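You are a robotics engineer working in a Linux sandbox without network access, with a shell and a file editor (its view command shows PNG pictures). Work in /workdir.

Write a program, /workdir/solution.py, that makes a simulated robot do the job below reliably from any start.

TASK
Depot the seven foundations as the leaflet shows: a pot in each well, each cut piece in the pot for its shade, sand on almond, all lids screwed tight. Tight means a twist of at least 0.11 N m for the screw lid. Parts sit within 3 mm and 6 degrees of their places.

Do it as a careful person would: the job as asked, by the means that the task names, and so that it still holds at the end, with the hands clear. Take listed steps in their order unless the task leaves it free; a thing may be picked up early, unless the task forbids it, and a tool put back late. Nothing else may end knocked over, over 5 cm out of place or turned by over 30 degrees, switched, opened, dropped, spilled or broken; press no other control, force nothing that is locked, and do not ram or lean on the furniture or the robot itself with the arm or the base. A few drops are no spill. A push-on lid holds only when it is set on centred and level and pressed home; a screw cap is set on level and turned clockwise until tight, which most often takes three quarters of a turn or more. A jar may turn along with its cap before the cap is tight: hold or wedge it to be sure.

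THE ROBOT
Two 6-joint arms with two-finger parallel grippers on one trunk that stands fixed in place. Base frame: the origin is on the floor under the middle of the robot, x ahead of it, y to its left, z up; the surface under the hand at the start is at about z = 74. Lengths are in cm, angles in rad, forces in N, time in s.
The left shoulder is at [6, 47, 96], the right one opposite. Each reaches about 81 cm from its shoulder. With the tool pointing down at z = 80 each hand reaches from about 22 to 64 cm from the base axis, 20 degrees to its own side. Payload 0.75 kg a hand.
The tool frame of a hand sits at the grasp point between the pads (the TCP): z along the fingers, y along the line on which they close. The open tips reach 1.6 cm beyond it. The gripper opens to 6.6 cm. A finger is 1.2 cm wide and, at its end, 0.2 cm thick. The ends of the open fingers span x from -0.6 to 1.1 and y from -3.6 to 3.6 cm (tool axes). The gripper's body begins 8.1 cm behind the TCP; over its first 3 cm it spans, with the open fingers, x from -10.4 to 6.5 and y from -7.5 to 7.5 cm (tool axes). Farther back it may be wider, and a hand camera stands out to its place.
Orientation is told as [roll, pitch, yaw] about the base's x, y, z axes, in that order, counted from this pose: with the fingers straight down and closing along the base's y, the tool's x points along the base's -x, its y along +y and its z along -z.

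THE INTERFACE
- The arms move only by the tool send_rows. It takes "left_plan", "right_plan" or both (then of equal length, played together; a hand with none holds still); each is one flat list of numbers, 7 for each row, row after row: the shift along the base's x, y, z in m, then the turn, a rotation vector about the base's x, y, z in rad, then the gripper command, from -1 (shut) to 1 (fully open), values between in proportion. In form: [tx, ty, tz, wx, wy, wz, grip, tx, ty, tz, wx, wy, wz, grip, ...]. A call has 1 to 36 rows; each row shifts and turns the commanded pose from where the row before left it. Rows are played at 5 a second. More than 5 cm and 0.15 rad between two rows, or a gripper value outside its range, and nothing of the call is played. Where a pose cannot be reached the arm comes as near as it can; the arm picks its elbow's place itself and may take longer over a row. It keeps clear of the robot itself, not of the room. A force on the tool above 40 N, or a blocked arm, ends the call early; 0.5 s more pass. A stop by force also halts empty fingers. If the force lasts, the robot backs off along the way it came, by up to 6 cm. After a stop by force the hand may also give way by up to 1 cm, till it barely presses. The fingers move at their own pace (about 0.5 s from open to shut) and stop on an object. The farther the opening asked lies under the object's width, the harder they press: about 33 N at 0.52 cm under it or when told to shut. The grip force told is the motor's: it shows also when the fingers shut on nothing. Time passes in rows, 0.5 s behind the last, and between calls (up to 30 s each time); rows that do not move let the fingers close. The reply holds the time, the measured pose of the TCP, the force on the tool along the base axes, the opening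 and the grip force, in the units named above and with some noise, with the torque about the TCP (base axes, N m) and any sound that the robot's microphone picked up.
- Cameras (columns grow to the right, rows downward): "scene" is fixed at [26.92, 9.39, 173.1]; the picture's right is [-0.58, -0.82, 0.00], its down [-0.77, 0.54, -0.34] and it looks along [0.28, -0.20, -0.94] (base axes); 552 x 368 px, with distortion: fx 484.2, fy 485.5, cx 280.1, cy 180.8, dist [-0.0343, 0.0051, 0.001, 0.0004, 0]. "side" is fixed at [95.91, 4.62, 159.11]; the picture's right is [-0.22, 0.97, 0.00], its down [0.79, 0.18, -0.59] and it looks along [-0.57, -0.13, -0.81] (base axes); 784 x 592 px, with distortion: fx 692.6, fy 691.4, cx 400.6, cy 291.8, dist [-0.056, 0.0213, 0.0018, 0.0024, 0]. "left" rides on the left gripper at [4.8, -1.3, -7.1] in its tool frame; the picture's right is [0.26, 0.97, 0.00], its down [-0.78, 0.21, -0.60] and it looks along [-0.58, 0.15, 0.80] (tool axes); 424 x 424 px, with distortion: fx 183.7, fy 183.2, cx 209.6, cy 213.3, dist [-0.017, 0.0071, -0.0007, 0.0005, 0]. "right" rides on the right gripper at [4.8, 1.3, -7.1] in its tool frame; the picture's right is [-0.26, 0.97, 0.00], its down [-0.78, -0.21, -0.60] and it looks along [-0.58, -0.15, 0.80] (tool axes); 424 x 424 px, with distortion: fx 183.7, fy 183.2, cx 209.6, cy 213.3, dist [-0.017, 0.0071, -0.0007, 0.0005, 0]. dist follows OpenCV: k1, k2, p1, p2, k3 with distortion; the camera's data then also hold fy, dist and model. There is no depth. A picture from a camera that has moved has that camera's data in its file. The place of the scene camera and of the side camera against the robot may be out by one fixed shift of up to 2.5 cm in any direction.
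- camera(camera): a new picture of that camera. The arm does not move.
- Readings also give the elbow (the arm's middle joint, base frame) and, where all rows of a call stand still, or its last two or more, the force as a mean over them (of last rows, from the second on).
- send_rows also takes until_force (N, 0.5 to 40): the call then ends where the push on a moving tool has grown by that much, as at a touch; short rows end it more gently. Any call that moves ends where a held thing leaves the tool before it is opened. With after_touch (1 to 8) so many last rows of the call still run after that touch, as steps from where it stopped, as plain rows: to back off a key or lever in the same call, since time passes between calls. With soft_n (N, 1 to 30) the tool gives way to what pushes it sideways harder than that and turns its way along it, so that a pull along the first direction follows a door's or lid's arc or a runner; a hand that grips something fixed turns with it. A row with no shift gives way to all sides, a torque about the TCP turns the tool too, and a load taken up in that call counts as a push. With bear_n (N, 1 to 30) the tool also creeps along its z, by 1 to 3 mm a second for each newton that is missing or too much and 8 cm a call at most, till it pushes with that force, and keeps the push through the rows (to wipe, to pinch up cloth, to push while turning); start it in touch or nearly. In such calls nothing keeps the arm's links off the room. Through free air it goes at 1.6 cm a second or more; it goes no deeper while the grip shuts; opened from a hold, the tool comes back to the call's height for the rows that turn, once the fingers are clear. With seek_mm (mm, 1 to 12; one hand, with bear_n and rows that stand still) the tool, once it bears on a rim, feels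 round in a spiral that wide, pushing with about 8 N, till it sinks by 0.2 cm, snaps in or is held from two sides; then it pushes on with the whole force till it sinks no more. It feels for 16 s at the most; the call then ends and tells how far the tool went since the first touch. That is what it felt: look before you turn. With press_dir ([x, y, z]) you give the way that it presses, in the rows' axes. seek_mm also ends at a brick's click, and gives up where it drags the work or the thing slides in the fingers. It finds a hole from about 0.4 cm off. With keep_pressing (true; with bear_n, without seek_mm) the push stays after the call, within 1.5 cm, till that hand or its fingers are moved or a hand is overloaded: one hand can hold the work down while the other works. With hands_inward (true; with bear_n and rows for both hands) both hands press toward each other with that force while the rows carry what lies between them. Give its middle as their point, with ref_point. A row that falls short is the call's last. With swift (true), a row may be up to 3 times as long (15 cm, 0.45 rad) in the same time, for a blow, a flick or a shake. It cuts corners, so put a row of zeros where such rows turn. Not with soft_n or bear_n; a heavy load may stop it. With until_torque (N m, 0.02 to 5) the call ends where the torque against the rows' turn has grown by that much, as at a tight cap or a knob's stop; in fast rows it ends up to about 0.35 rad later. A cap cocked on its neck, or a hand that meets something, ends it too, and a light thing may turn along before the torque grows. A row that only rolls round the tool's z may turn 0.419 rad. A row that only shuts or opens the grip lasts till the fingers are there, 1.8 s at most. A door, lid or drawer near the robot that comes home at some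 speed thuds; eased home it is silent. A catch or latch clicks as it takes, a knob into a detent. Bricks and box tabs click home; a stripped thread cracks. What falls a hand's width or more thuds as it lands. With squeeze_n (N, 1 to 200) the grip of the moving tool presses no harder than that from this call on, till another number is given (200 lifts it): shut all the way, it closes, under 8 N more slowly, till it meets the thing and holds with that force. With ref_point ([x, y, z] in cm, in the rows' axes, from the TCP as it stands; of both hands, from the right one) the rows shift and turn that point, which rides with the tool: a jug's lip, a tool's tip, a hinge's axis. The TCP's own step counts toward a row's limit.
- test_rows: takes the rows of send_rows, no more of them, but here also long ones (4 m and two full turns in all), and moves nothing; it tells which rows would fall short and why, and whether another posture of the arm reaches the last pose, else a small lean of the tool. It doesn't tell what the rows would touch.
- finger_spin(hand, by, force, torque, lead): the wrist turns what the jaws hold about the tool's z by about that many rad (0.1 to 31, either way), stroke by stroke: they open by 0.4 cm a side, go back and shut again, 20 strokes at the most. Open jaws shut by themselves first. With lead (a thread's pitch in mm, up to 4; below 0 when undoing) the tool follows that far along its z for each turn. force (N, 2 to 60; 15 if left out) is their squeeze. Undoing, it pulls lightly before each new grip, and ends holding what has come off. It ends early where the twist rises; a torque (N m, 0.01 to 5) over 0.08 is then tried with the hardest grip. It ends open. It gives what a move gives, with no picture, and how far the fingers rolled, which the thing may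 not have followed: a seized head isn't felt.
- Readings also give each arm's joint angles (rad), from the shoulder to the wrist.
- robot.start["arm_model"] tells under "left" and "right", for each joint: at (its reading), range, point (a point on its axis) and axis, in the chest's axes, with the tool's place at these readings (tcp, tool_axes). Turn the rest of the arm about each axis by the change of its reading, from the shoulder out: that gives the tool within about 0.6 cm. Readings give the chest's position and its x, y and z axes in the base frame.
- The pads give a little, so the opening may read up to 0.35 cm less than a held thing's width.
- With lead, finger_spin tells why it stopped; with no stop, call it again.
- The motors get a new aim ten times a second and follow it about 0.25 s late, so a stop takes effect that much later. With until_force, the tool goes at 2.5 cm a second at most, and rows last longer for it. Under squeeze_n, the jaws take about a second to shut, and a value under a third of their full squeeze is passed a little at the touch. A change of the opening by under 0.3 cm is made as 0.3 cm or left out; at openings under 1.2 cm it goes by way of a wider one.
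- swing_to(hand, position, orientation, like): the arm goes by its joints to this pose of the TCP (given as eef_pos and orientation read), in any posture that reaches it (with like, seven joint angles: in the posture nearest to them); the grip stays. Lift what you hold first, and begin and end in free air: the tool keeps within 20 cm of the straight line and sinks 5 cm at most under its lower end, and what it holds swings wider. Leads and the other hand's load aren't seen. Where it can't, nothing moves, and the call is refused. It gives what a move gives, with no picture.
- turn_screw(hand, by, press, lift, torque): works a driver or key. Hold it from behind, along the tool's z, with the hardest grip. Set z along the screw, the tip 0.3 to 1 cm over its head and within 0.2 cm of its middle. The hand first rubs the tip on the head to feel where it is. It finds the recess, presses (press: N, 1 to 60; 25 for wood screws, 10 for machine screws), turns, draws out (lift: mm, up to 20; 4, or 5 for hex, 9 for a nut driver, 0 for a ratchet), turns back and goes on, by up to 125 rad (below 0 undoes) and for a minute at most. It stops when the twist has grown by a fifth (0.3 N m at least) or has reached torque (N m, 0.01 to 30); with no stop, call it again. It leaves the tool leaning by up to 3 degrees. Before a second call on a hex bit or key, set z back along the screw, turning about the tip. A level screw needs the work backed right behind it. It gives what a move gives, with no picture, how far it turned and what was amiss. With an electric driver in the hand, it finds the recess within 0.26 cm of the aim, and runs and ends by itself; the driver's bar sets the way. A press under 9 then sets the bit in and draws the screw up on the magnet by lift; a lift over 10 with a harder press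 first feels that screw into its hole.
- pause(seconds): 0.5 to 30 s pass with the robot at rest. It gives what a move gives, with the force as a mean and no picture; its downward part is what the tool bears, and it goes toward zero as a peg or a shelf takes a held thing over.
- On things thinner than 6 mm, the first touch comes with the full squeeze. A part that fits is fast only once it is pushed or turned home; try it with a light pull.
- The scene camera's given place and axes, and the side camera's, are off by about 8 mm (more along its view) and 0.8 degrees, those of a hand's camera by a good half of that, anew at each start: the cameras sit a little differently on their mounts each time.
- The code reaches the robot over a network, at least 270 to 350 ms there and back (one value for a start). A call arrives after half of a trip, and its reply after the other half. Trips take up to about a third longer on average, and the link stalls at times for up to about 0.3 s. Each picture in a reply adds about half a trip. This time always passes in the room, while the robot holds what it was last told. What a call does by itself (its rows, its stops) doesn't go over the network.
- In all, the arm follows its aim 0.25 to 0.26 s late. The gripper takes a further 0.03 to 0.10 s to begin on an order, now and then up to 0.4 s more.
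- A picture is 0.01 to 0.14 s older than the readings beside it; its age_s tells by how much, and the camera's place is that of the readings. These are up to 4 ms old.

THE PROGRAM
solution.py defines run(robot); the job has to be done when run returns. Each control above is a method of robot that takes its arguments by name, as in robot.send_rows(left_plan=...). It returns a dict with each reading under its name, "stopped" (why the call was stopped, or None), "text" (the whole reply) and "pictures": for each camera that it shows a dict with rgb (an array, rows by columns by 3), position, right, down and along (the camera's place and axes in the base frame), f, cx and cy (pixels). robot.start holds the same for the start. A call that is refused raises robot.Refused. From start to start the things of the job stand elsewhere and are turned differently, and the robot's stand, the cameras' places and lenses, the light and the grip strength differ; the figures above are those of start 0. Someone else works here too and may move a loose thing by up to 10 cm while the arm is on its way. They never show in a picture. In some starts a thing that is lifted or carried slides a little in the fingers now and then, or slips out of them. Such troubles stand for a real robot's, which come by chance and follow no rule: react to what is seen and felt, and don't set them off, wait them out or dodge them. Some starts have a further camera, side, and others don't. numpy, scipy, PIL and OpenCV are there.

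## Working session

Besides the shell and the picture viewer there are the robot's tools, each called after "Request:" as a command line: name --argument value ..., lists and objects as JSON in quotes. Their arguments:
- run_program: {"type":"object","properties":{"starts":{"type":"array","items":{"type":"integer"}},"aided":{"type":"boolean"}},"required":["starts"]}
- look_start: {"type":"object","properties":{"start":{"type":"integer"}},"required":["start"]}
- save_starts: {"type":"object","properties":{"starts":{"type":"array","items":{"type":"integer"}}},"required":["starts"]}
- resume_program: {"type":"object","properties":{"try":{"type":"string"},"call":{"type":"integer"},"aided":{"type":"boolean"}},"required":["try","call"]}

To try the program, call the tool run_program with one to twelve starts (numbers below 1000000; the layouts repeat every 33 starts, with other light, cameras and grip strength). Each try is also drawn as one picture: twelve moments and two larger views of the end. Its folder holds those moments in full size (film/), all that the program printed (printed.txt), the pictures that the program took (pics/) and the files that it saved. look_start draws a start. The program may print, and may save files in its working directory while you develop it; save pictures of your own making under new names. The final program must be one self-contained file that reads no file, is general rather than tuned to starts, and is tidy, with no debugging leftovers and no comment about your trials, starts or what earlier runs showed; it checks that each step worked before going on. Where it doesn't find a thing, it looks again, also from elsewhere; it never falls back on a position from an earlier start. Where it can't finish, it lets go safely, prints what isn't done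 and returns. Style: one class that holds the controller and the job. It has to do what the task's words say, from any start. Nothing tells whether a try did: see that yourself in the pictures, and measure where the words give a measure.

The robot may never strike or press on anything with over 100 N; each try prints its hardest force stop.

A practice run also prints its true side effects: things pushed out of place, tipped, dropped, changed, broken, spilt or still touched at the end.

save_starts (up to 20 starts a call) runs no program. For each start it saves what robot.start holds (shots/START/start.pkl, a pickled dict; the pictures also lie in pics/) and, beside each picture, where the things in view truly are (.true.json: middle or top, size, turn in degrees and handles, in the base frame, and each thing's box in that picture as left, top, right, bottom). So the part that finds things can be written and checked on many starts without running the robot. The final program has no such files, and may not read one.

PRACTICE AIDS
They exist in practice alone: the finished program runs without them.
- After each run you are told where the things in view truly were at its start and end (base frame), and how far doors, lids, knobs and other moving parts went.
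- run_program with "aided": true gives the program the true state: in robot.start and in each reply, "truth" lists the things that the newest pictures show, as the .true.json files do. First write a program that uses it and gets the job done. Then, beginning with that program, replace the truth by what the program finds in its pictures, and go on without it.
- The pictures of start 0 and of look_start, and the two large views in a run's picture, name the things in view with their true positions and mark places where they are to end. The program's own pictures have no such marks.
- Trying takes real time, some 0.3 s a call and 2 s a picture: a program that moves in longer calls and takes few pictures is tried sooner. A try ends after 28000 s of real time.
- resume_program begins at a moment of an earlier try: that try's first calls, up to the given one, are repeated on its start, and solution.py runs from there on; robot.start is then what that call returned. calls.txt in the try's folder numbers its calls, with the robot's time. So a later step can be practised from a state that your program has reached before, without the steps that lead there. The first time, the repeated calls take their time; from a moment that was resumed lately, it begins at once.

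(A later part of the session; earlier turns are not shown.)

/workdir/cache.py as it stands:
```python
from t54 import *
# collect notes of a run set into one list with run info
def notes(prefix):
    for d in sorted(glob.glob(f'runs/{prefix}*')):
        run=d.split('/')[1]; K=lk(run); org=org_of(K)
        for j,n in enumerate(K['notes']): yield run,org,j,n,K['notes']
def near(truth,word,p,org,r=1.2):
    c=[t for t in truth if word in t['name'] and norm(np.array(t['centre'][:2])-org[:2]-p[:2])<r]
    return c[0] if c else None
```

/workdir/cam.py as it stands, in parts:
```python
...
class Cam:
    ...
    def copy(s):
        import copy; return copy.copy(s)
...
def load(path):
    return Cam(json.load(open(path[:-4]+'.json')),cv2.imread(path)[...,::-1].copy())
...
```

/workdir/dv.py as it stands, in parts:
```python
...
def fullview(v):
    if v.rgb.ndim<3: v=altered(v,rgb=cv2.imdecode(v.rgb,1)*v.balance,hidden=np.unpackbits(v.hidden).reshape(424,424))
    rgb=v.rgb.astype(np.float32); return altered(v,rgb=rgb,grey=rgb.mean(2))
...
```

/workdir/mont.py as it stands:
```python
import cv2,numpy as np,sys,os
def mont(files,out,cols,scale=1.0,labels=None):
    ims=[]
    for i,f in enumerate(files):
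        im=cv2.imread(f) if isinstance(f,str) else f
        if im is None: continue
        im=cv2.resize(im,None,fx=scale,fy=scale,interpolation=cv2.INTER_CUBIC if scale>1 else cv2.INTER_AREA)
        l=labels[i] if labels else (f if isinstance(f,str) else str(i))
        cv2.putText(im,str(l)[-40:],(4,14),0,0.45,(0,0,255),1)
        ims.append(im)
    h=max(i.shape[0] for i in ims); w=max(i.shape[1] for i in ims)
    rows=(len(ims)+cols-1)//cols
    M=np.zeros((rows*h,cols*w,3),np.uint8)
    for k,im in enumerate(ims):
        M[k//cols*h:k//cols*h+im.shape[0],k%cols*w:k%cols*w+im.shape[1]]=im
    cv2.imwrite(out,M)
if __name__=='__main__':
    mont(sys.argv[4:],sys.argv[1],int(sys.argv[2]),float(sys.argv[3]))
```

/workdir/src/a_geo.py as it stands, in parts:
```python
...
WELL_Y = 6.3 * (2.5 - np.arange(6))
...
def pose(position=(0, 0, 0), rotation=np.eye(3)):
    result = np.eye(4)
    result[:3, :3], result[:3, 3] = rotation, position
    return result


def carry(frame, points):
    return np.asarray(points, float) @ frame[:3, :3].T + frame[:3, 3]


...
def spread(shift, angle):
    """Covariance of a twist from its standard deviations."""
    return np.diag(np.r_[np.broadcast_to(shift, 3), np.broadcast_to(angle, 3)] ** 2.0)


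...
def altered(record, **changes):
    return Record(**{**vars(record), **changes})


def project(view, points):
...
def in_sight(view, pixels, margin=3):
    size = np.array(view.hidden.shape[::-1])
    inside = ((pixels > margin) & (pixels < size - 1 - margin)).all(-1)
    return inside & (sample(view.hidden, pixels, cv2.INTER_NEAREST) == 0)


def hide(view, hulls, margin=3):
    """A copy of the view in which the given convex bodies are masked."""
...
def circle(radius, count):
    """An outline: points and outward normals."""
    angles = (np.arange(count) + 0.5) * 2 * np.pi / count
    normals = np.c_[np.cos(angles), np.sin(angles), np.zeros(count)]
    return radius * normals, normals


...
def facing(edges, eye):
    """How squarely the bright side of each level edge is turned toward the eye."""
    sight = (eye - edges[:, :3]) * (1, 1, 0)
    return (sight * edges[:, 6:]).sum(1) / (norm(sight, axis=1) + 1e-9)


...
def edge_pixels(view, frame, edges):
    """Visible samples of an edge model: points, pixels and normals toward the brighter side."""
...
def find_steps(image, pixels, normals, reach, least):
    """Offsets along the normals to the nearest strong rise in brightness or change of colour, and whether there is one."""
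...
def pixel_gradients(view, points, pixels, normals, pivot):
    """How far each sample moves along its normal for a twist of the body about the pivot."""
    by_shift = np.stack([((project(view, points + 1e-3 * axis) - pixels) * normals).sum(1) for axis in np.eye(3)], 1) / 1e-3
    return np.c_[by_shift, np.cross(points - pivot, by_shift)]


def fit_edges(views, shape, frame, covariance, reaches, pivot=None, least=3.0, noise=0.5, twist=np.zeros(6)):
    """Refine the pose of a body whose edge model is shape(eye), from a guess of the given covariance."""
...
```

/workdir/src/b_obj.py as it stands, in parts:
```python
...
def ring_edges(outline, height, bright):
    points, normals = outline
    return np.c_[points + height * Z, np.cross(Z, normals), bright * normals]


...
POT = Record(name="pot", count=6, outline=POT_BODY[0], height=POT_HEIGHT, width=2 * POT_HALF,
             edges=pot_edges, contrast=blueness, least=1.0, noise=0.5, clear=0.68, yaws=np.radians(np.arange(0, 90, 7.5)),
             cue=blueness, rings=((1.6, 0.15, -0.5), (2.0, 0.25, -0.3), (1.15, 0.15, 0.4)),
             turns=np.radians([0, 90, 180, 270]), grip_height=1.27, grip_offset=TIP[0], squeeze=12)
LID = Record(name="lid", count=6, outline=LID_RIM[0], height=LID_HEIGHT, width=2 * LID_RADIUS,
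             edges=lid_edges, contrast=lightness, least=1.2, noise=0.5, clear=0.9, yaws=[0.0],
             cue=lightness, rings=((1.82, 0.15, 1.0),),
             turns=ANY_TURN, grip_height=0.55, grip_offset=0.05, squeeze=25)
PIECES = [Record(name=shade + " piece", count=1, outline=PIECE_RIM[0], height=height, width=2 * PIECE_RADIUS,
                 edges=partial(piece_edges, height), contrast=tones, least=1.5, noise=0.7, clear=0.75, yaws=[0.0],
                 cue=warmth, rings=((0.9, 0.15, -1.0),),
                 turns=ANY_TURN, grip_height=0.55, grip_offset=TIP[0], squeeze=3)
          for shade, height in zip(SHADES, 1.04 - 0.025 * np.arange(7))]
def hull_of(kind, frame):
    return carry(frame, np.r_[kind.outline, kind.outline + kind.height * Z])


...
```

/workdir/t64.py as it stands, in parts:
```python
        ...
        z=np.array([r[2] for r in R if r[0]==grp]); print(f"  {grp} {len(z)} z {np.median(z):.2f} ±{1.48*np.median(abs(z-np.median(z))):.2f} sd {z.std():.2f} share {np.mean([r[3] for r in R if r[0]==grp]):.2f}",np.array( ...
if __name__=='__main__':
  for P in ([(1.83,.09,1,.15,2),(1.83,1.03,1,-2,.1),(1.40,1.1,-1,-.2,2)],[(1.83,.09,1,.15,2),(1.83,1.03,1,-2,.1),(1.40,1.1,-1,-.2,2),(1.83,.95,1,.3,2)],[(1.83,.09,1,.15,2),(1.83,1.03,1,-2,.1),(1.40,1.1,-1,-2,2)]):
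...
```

View /workdir/v/a.png

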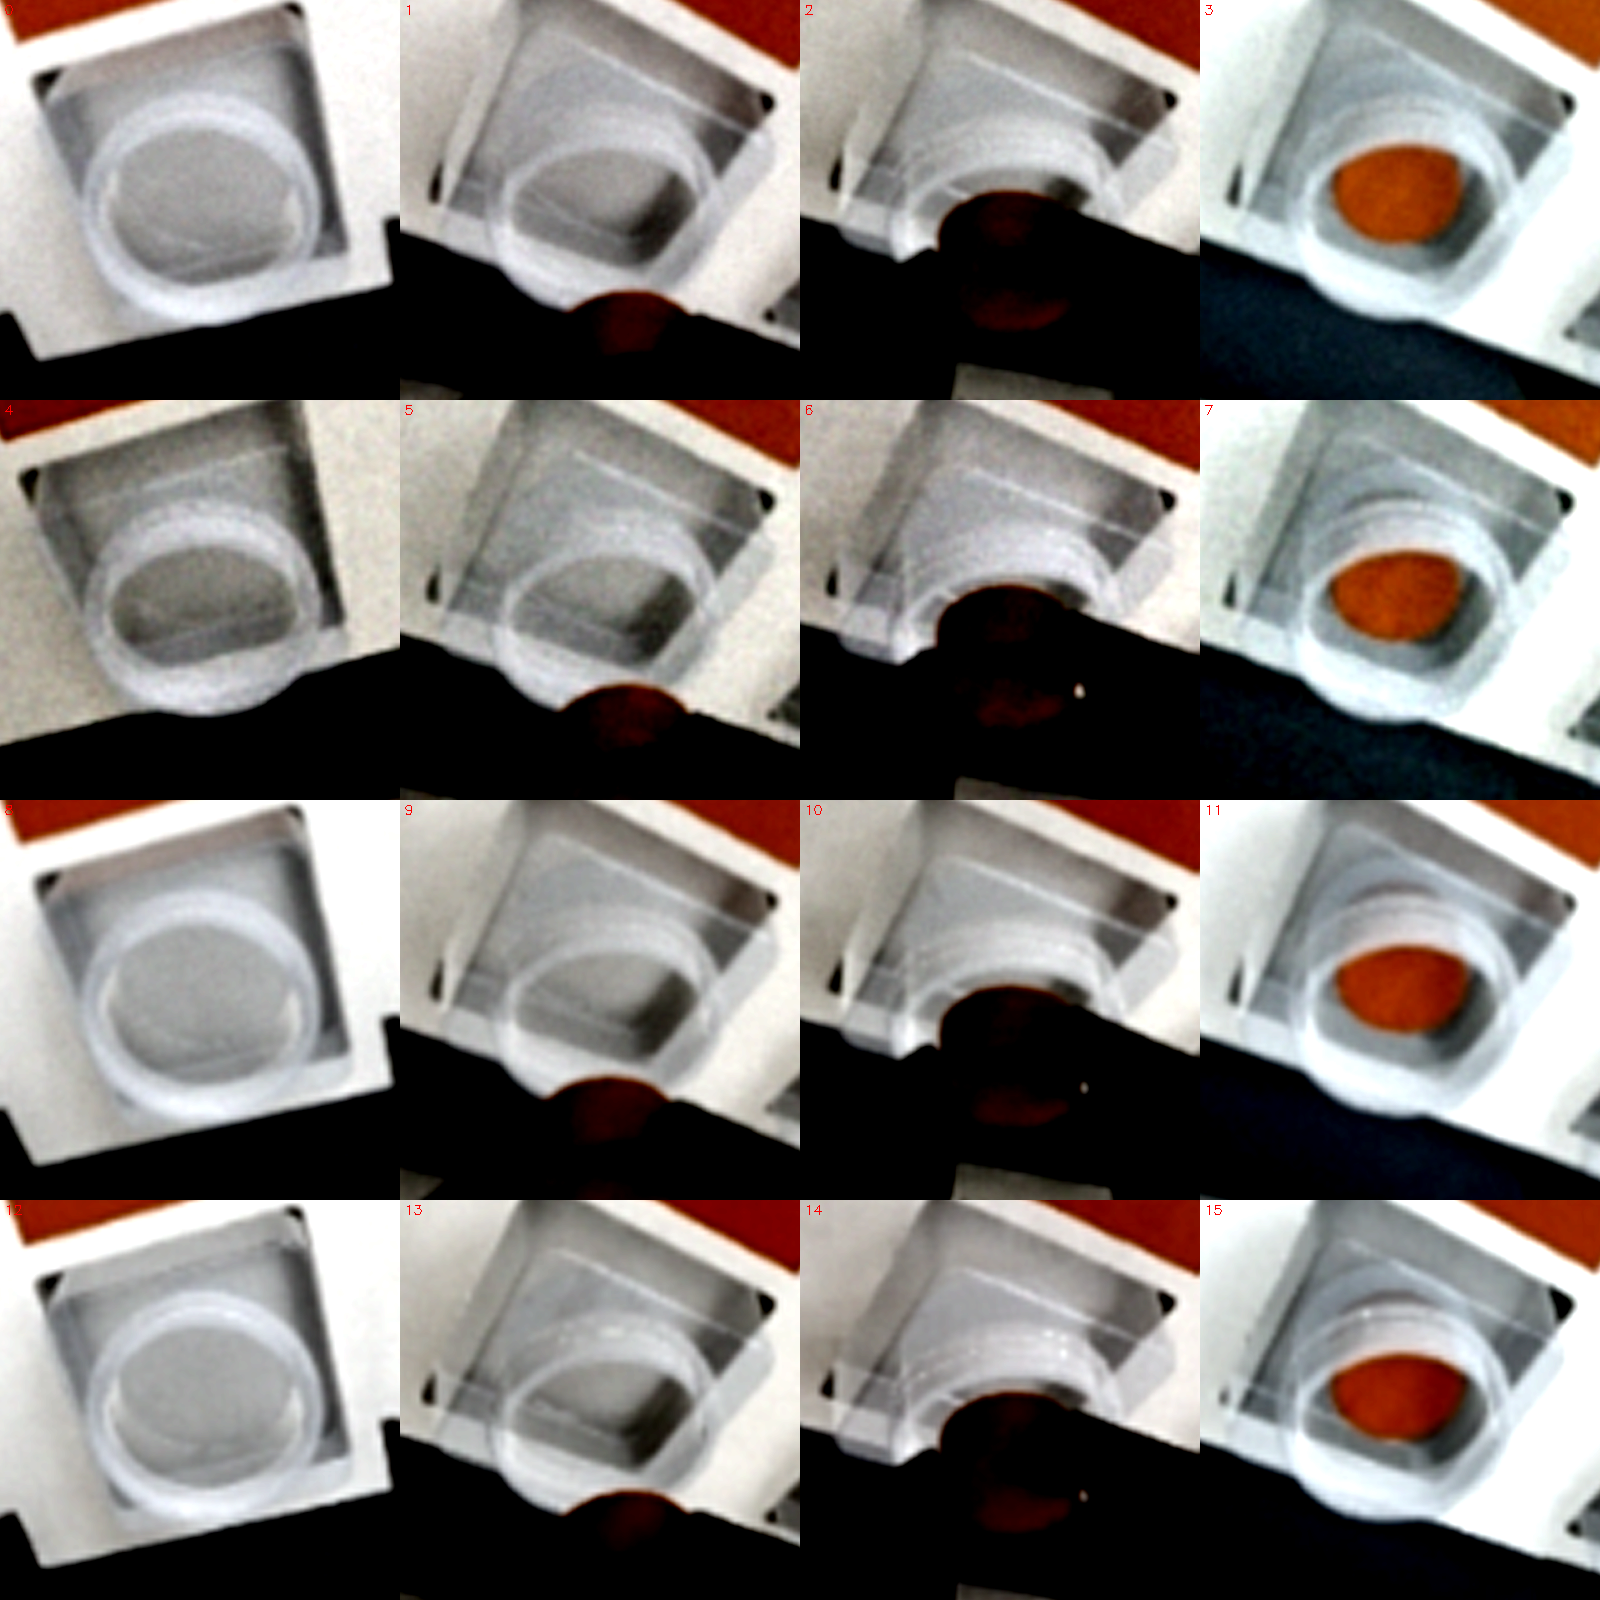

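```bash
cd /workdir && cat > t68.py <<'E'
from cache import *
# per pot: all views between its placing and its lid, hand not in the way
P={}
for run,org,j,(l,v,k,T,n),N in notes('026'):
    if l not in('placed','hold','sight','over','rest','tour'): continue
    seen=P.setdefault(run,dict(pots={},lid=set(),pieces={}))
    if l=='placed' and k=='pot': seen['pots'][int(np.abs(WELL_Y-T[1,3]).argmin())]=[]
    if l=='rest': seen['lid'].add(int(np.abs(WELL_Y-T[1,3]).argmin()))
    if l=='placed' and k!='pot': seen['pieces'].setdefault(int(np.abs(WELL_Y-T[1,3]).argmin()),[]).append((k,T))
    full=None
    for i,L in seen['pots'].items():
        c=np.array([0,WELL_Y[i],77.6]); d=v.pose[:3,3]-c
        if i in seen['lid'] or norm(d)>15 or d[2]<0.6*norm(d): continue
        if l=='hold' and k=='lid' and abs(T[1,3]-c[1])<1 and T[2,3]<78.2: continue
        if full is None:
            full=fullview(v)
            if l in('hold','over'): full=hide(full,[hull_of({'pot':POT,'lid':LID}.get(k) or PIECES[0],T)],2)
        pix=project(full,c+circle(1.55,24)[0])
        if in_sight(full,pix).mean()<0.75: continue
        lo=np.maximum(pix.min(0)-30,0).astype(int); hi=(pix.max(0)+30).astype(int)
        w=altered(full,rgb=full.rgb[lo[1]:hi[1],lo[0]:hi[0]].copy(),hidden=full.hidden[lo[1]:hi[1],lo[0]:hi[0]].copy(),centre=full.centre-lo,grey=None,truth=None,fit=None,label=(l,k),pieces=list(seen['pieces'].get(i,[])),own=abs(T[1,3]-c[1])<1 if T is not None else False)
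        w.true=[(t['name'],np.array(t['centre'])-org,t['tilt']) for t in v.truth if norm(np.array(t['centre'][:2])-org[:2]-c[:2])<1.5]
        L.append(w)
pots=[(run,i,L) for run,s in P.items() for i,L in s['pots'].items()]
print(len(pots),np.mean([len(p[2]) for p in pots])); pickle.dump(pots,open('pots.pkl','wb'))
E
python t68.py; cat > t69.py <<'E'
from dv import *
pots=pickle.load(open('pots.pkl','rb'))
def rings(eye,P):
    out=[]
    for g,(r,z,b,lo,hi) in enumerate(P):
        E=ring_edges(circle(r,56),z,b); f=facing(E,eye)*b
        out.append(np.c_[E,np.full(len(E),g)][(f>lo)&(f<hi)])
    return np.concatenate(out)
def evaluate(shape,contrast,least=1.0,show=True):
    R=[]
    for run,i,L in pots:
        F=pose((0,WELL_Y[i],75.2)); V=[altered(v,grey=contrast(v.rgb).astype(np.float32)) for v in L]
        G=fit_edges(V,shape,F,spread((.1,.1,1e-4),1e-5),(2,1.5,1.5),least=least).pose
        for v in V:
            f=fit_edges([v],shape,F,spread((.1,.1,1e-4),1e-5),(2,1.5,1.5),least=least); e=(v.pose[:3,3]-G[:3,3]-2.4*Z); u=e*(1,1,0)/norm(e[:2]); d=(f.pose-G)[:3,3]*10
            R.append((d@u,d@np.cross(Z,u),f.share,np.degrees(np.arctan2(norm(e[:2]),e[2])),v.own,v.label[0]=='placed',len(v.pieces),*(G-F)[:2,3]*10))
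    R=np.array(R)
    for name,m in (('all',R[:,2]>-1),('own empty placed',(R[:,4]>0)&(R[:,5]>0)&(R[:,6]==0)),('own piece placed',(R[:,4]>0)&(R[:,5]>0)&(R[:,6]>0)),('own hold',(R[:,4]>0)&(R[:,5]==0))):
        print(f'  {name:18s}',m.sum(),'mean',R[m,:4].mean(0),'sd',R[m,:2].std(0))
    print('  pot offsets mean',R[:,7:].mean(0),'sd',R[:,7:].std(0))
def residuals(P,contrast,shape):
    D=[]
    for run,i,L in pots:
        F=pose((0,WELL_Y[i],75.2)); V=[altered(v,grey=contrast(v.rgb).astype(np.float32)) for v in L]
        F=fit_edges(V,shape,F,spread((.1,.1,1e-4),1e-5),(2,1.5,1.5),least=1).pose
        for v in V:
            eye=carry(inv(F),v.pose[:3,3]); E=rings(eye,P); pts,pix,nr,seen=edge_pixels(v,F,E[:,:9]); off,ok=find_steps(v.grey,pix,nr,1.5,1.); E=E[seen]
            G=pixel_gradients(v,pts,pix,nr,F[:3,3]); rad=E[:,:3]*(1,1,0); rad/=norm(rad,axis=1,keepdims=True)
            D.append(np.c_[E[:,9],np.degrees(np.arccos(np.clip(rad[:,:2]@eye[:2]/norm(eye[:2]),-1,1))),ok,off/(G[:,:3]*rad).sum(1)*10,np.full(len(E),len(v.pieces))])
    D=np.concatenate(D); bins=np.arange(0,181,30)
    for pc in (0,1):
      for g in range(len(P)):
        print('  piece',pc,'ring',P[g][:3],' '.join(f"{np.median(r):5.2f}±{1.48*np.median(abs(r-np.median(r))):.2f}({D[s,2].mean():.2f})" for a,b in zip(bins,bins[1:]) for s in [(D[:,0]==g)&(D[:,1]>=a)&(D[:,1]<b)&(D[:,4]==pc)] for r in [D[s&(D[:,2]>0),3]]))
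if __name__=='__main__':
    for name,c in (('blue',blueness),('light',lightness)):
        print(name); evaluate(neck_edges,c)
    residuals([(1.29,2.42,1,-2,2),(1.55,2.42,-1,-2,2),(1.29,1.78,1,-2,2),(1.55,1.87,-1,-2,2)],blueness,neck_edges)
E
python t69.py
```

```text
72 8.88888888888889
blue
  all                640 mean [-0.11 -0.03  0.6  34.79] sd [0.26 0.27]
  own empty placed   71 mean [-0.06 -0.02  0.62 30.1 ] sd [0.3  0.31]
  own piece placed   83 mean [-0.14 -0.18  0.61 34.71] sd [0.22 0.27]
  own hold           42 mean [-0.14 -0.09  0.57 43.54] sd [0.25 0.34]
  pot offsets mean [ 0.32 -0.05] sd [0.33 0.25]
light
  all                640 mean [-0.1  -0.04  0.59 34.8 ] sd [0.26 0.28]
  own empty placed   71 mean [-0.07 -0.03  0.59 30.1 ] sd [0.3 0.3]
  own piece placed   83 mean [-0.13 -0.18  0.61 34.71] sd [0.2  0.28]
  own hold           42 mean [-0.14 -0.11  0.56 43.54] sd [0.23 0.34]
  pot offsets mean [ 0.32 -0.06] sd [0.35 0.27]
  piece 0 ring (1.29, 2.42, 1) -0.14±0.25(0.75) -0.07±0.24(0.78) -0.30±0.46(0.49)  0.05±0.63(0.51)  0.01±0.57(0.49) -0.40±0.48(0.42)
  piece 0 ring (1.55, 2.42, -1)  0.09±0.73(0.47)  0.00±0.64(0.46) -0.02±0.39(0.66) -0.26±0.39(0.54) -0.11±0.44(0.63)  0.05±0.46(0.68)
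  piece 0 ring (1.29, 1.78, 1)  0.36±0.53(0.24)  0.33±0.66(0.24) -0.52±0.59(0.24)  0.07±0.34(0.70)  0.02±0.35(0.72) -0.04±0.40(0.76)
  piece 0 ring (1.55, 1.87, -1) -0.11±0.25(0.77) -0.06±0.23(0.76)  0.02±0.29(0.74)  0.33±0.54(0.39)  0.72±0.44(0.23)  0.96±0.35(0.23)
  piece 1 ring (1.29, 2.42, 1) -0.30±0.22(0.64) -0.18±0.25(0.67) -0.27±0.44(0.45)  0.00±0.48(0.49) -0.03±0.52(0.45) -0.14±0.50(0.42)
  piece 1 ring (1.55, 2.42, -1) -0.04±0.64(0.54)  0.05±0.68(0.43) -0.00±0.36(0.69) -0.26±0.40(0.50) -0.09±0.39(0.60)  0.04±0.36(0.68)
  piece 1 ring (1.29, 1.78, 1)  0.56±0.30(0.51)  0.42±0.41(0.32) -0.30±0.58(0.20)  0.08±0.31(0.72)  0.08±0.35(0.72)  0.02±0.40(0.75)
  piece 1 ring (1.55, 1.87, -1) -0.08±0.23(0.81) -0.06±0.22(0.78)  0.03±0.26(0.77)  0.38±0.43(0.39)  0.59±0.49(0.15)  0.89±0.37(0.17)
```

```bash
cd /workdir && cat > t70.py <<'E'
from t69 import *
def calib(P,contrast,its=3):
  P=[list(p) for p in P]
  for it in range(its):
    n=2*len(P); H=np.zeros((n,n)); g=np.zeros(n)
    for run,i,L in pots:
        F=pose((0,WELL_Y[i],75.2)); V=[altered(v,grey=contrast(v.rgb).astype(np.float32)) for v in L]
        F=fit_edges(V,lambda e:rings(e,P)[:,:9],F,spread((.1,.1,1e-4),1e-5),(2,1.5,1.5),least=1).pose; h=0; b=0
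        for v in V:
            E=rings(carry(inv(F),v.pose[:3,3]),P); pts,pix,nr,seen=edge_pixels(v,F,E[:,:9]); off,ok=find_steps(v.grey,pix,nr,1.5,1.); E=E[seen]
            G=pixel_gradients(v,pts,pix,nr,F[:3,3])[:,:3]; rad=E[:,:3]*(1,1,0); rad/=norm(rad,axis=1,keepdims=True); one=np.eye(len(P))[E[:,9].astype(int)]
            A=np.c_[G[:,:2],one*(G*rad).sum(1)[:,None],one*G[:,2:]]; w=ok/(1+(off/.6)**2)**2/.25
            h=h+A.T@(A*w[:,None]); b=b+A.T@(w*off)
        S=inv(h[:2,:2]+np.eye(2)); H+=h[2:,2:]-h[2:,:2]@S@h[:2,2:]; g+=b[2:]-h[2:,:2]@S@b[:2]
    x=1.5*np.linalg.solve(H+np.eye(n)*100,g)
    for i,p in enumerate(P): p[0]+=x[i]; p[1]+=x[len(P)+i]
    print([np.round(p[:2],3).tolist() for p in P])
  return P
if __name__=='__main__':
  for P in ([(1.29,2.42,1,0.1,2),(1.55,2.42,-1,-2,0.25),(1.29,1.78,1,-2,-0.1),(1.55,1.87,-1,0.1,2)],):
    P=calib(P,blueness,5); evaluate(lambda e:rings(e,P)[:,:9],blueness); residuals([(*p[:3],-2,2) for p in P],blueness,lambda e:rings(e,P)[:,:9])
E
python t70.py
```

```text
[[1.288, 2.455], [1.545, 2.431], [1.298, 1.778], [1.543, 1.878]]
[[1.285, 2.471], [1.54, 2.441], [1.305, 1.776], [1.538, 1.884]]
[[1.282, 2.478], [1.536, 2.447], [1.31, 1.774], [1.536, 1.889]]
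[[1.28, 2.482], [1.533, 2.453], [1.314, 1.773], [1.534, 1.892]]
[[1.278, 2.483], [1.53, 2.458], [1.317, 1.772], [1.532, 1.893]]
  all                640 mean [-0.03 -0.04  0.69 34.72] sd [0.25 0.27]
  own empty placed   71 mean [ 0.02 -0.03  0.72 30.02] sd [0.28 0.27]
  own piece placed   83 mean [ 0.   -0.1   0.69 34.65] sd [0.2  0.25]
  own hold           42 mean [ 0.05 -0.05  0.65 43.48] sd [0.18 0.24]
  pot offsets mean [0.14 0.03] sd [0.35 0.29]
  piece 0 ring (np.float64(1.2782338191896754), np.float64(2.4829227487646572), 1)  0.09±0.23(0.81)  0.09±0.21(0.78) -0.36±0.49(0.53)  0.10±0.57(0.52) -0.09±0.53(0.49) -0.60±0.48(0.37)
  piece 0 ring (np.float64(1.529785491794876), np.float64(2.4582197952638136), -1) -0.08±0.48(0.47) -0.12±0.53(0.51)  0.02±0.39(0.68) -0.21±0.36(0.59) -0.05±0.42(0.66)  0.07±0.45(0.70)
  piece 0 ring (np.float64(1.3168806303185985), np.float64(1.7717020985523466), 1)  0.22±0.36(0.29)  0.22±0.38(0.30)  0.31±0.64(0.22) -0.03±0.32(0.68) -0.01±0.33(0.73) -0.02±0.41(0.78)
  piece 0 ring (np.float64(1.5323780228493624), np.float64(1.893247346955766), -1) -0.04±0.25(0.78)  0.01±0.23(0.78)  0.08±0.25(0.73)  0.38±0.54(0.36)  0.83±0.47(0.20)  1.02±0.37(0.21)
  piece 1 ring (np.float64(1.2782338191896754), np.float64(2.4829227487646572), 1) -0.07±0.16(0.80) -0.02±0.21(0.75) -0.34±0.43(0.48)  0.00±0.48(0.48) -0.04±0.51(0.47) -0.26±0.53(0.42)
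  piece 1 ring (np.float64(1.529785491794876), np.float64(2.4582197952638136), -1) -0.12±0.49(0.56) -0.22±0.47(0.44)  0.06±0.34(0.69) -0.23±0.35(0.58) -0.03±0.34(0.64)  0.07±0.29(0.71)
  piece 1 ring (np.float64(1.3168806303185985), np.float64(1.7717020985523466), 1)  0.20±0.25(0.72)  0.24±0.28(0.51)  0.35±0.37(0.21) -0.01±0.26(0.71)  0.04±0.31(0.77)  0.02±0.35(0.77)
  piece 1 ring (np.float64(1.5323780228493624), np.float64(1.893247346955766), -1) -0.01±0.20(0.84)  0.00±0.20(0.81)  0.12±0.23(0.78)  0.44±0.41(0.31)  0.67±0.53(0.13)  0.96±0.44(0.13)
```

```bash
cd /workdir
cat mock.py | head -80; python - <<'E'
import pickle
s=pickle.load(open('/workdir/shots/0/start.pkl','rb')); print(s['arm_model']['right']['range'], s['arm_model']['left']['range'])
E
```

```text
from dv import *
import os
class Mock:
    def __init__(s):
        s.start=pickle.load(open('shots/0/start.pkl','rb')); s.n=0; s.d=None; s.turned=0
    def stat(s,*a): pass
    def send_rows(s,**kw):
        s.n+=1; arm=s.d.left if 'left_plan' in kw else s.d.right; n=arm.name; P=np.array(kw[n+'_plan']).reshape(-1,7)
        assert norm(P[:,:3],axis=1).max()<=0.05 and norm(P[:,3:6],axis=1).max()<=0.15 and len(P)<=36
        s.rows+=len(P)+2.5
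        T=arm.aim; q=backward(T)
        if not ((q>JOINT_LOW-.15).all() and (q<JOINT_HIGH+.15).all()) or norm(wrist_of(T))>60.5: print('LIMIT',q,norm(wrist_of(T)))
        w=arm.grip
        if w==0: w=arm.held.kind.width-0.05 if arm.held else s.w
        s.turned=s.turned+abs(P[:,5].sum()) if arm.grip==0 and not arm.held else (0 if arm.held else s.turned)
        return {n+'_eef_pos':T[:3,3]+arm.shoulder,n+'_orientation':Rotation.from_matrix(T[:3,:3]@DOWN).as_euler('xyz'),n+'_gripper_width':w,'stopped':None,n+'_grip_force':30,n+'_ft_force':[0,0,0],n+'_moment':[0,0,0.3*(s.turned>6.3)]}
class Fake(Depotter):
    def note(s,*a): pass
    def checkpoint(s,*a): pass
    def lag_terms(s,q,side): return np.zeros((6,18))
    def learn_lag(s,*a): pass
    def look(s,arm): s.robot.pics+=1; return altered(V,pose=s.tool(arm)@arm.mount,fit=Record(matched=0,twist=np.zeros(6)))
    def sight(s,arm,thing): s.look(arm)
    def check_hold(s,arm): return s.look(arm)
    def hand_view(s,arm): return None
    def close(s,arm,kind): s.robot.w=kind.width; return super().close(arm,kind)
    def find_neck(s,v,f,d): return Record(pose=f,share=1,matched=1,twist=np.zeros(6))
    def find_lid(s,arm,g): s.look(arm); return Record(pose=g.copy(),share=1,score=2)
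    def play(s,arm,path,*a,**k):
        if path:
            pts=hand_points(arm.width)
            r=min(min(s.room(carry(s.tool(arm,q),pts),[t for t in s.things if norm(t.pose[:2,3]-s.tool(arm,q)[:2,3])<2.5+0.6*(t is arm.held)]),s.headroom(carry(s.tool(arm,q),pts))+0.2) for q in path)
            if r<0.15: print('CLOSE',round(r,2),s.tool(arm,path[-1])[:3,3],sys._getframe(1).f_code.co_name,sys._getframe(2).f_code.co_name)
        return super().play(arm,path,*a,**k)
    def prepare(s):
        for arm in s.arms: arm.base=pose(arm.shoulder-ORG)
        s.things+= [Record(kind=k,pose=p,loose=True) for k,p in LAY]
V=survey(34)['views'][0]
if __name__=='__main__':
    if not os.path.exists('lay.pkl'):
        out={}
        for st in (34,40,51,55,62,76,87,94):
            K=survey(st); out[st]=(K['org'],[(k.name,f.pose) for k in (POT,LID) for f in detect(K['views'],k)[:6]])
        pickle.dump(out,open('lay.pkl','wb'))
    LL=pickle.load(open('lay.pkl','rb'))
    for st in map(int,sys.argv[1:]):
        ORG,L=LL[st]; LAY=[({'pot':POT,'lid':LID}[k],p) for k,p in L]; print('#### start',st,ORG); t=time.time()
        r=Mock(); r.rows=r.pics=0; d=Fake(r); r.d=d; d.work(); print('#### calls',r.n,'pics',r.pics,'s',r.rows/5,'cpu',round(time.time()-t))
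[[-3.05433, 3.05433], [-1.81514, 1.22173], [0.0, 0.0], [0.03491, 3.10669], [-3.05433, 3.05433], [-1.8326, 2.19911], [-3.05433, 3.05433]] [[-3.05433, 3.05433], [-1.81514, 1.22173], [0.0, 0.0], [0.03491, 3.10669], [-3.05433, 3.05433], [-1.8326, 2.19911], [-3.05433, 3.05433]]
```

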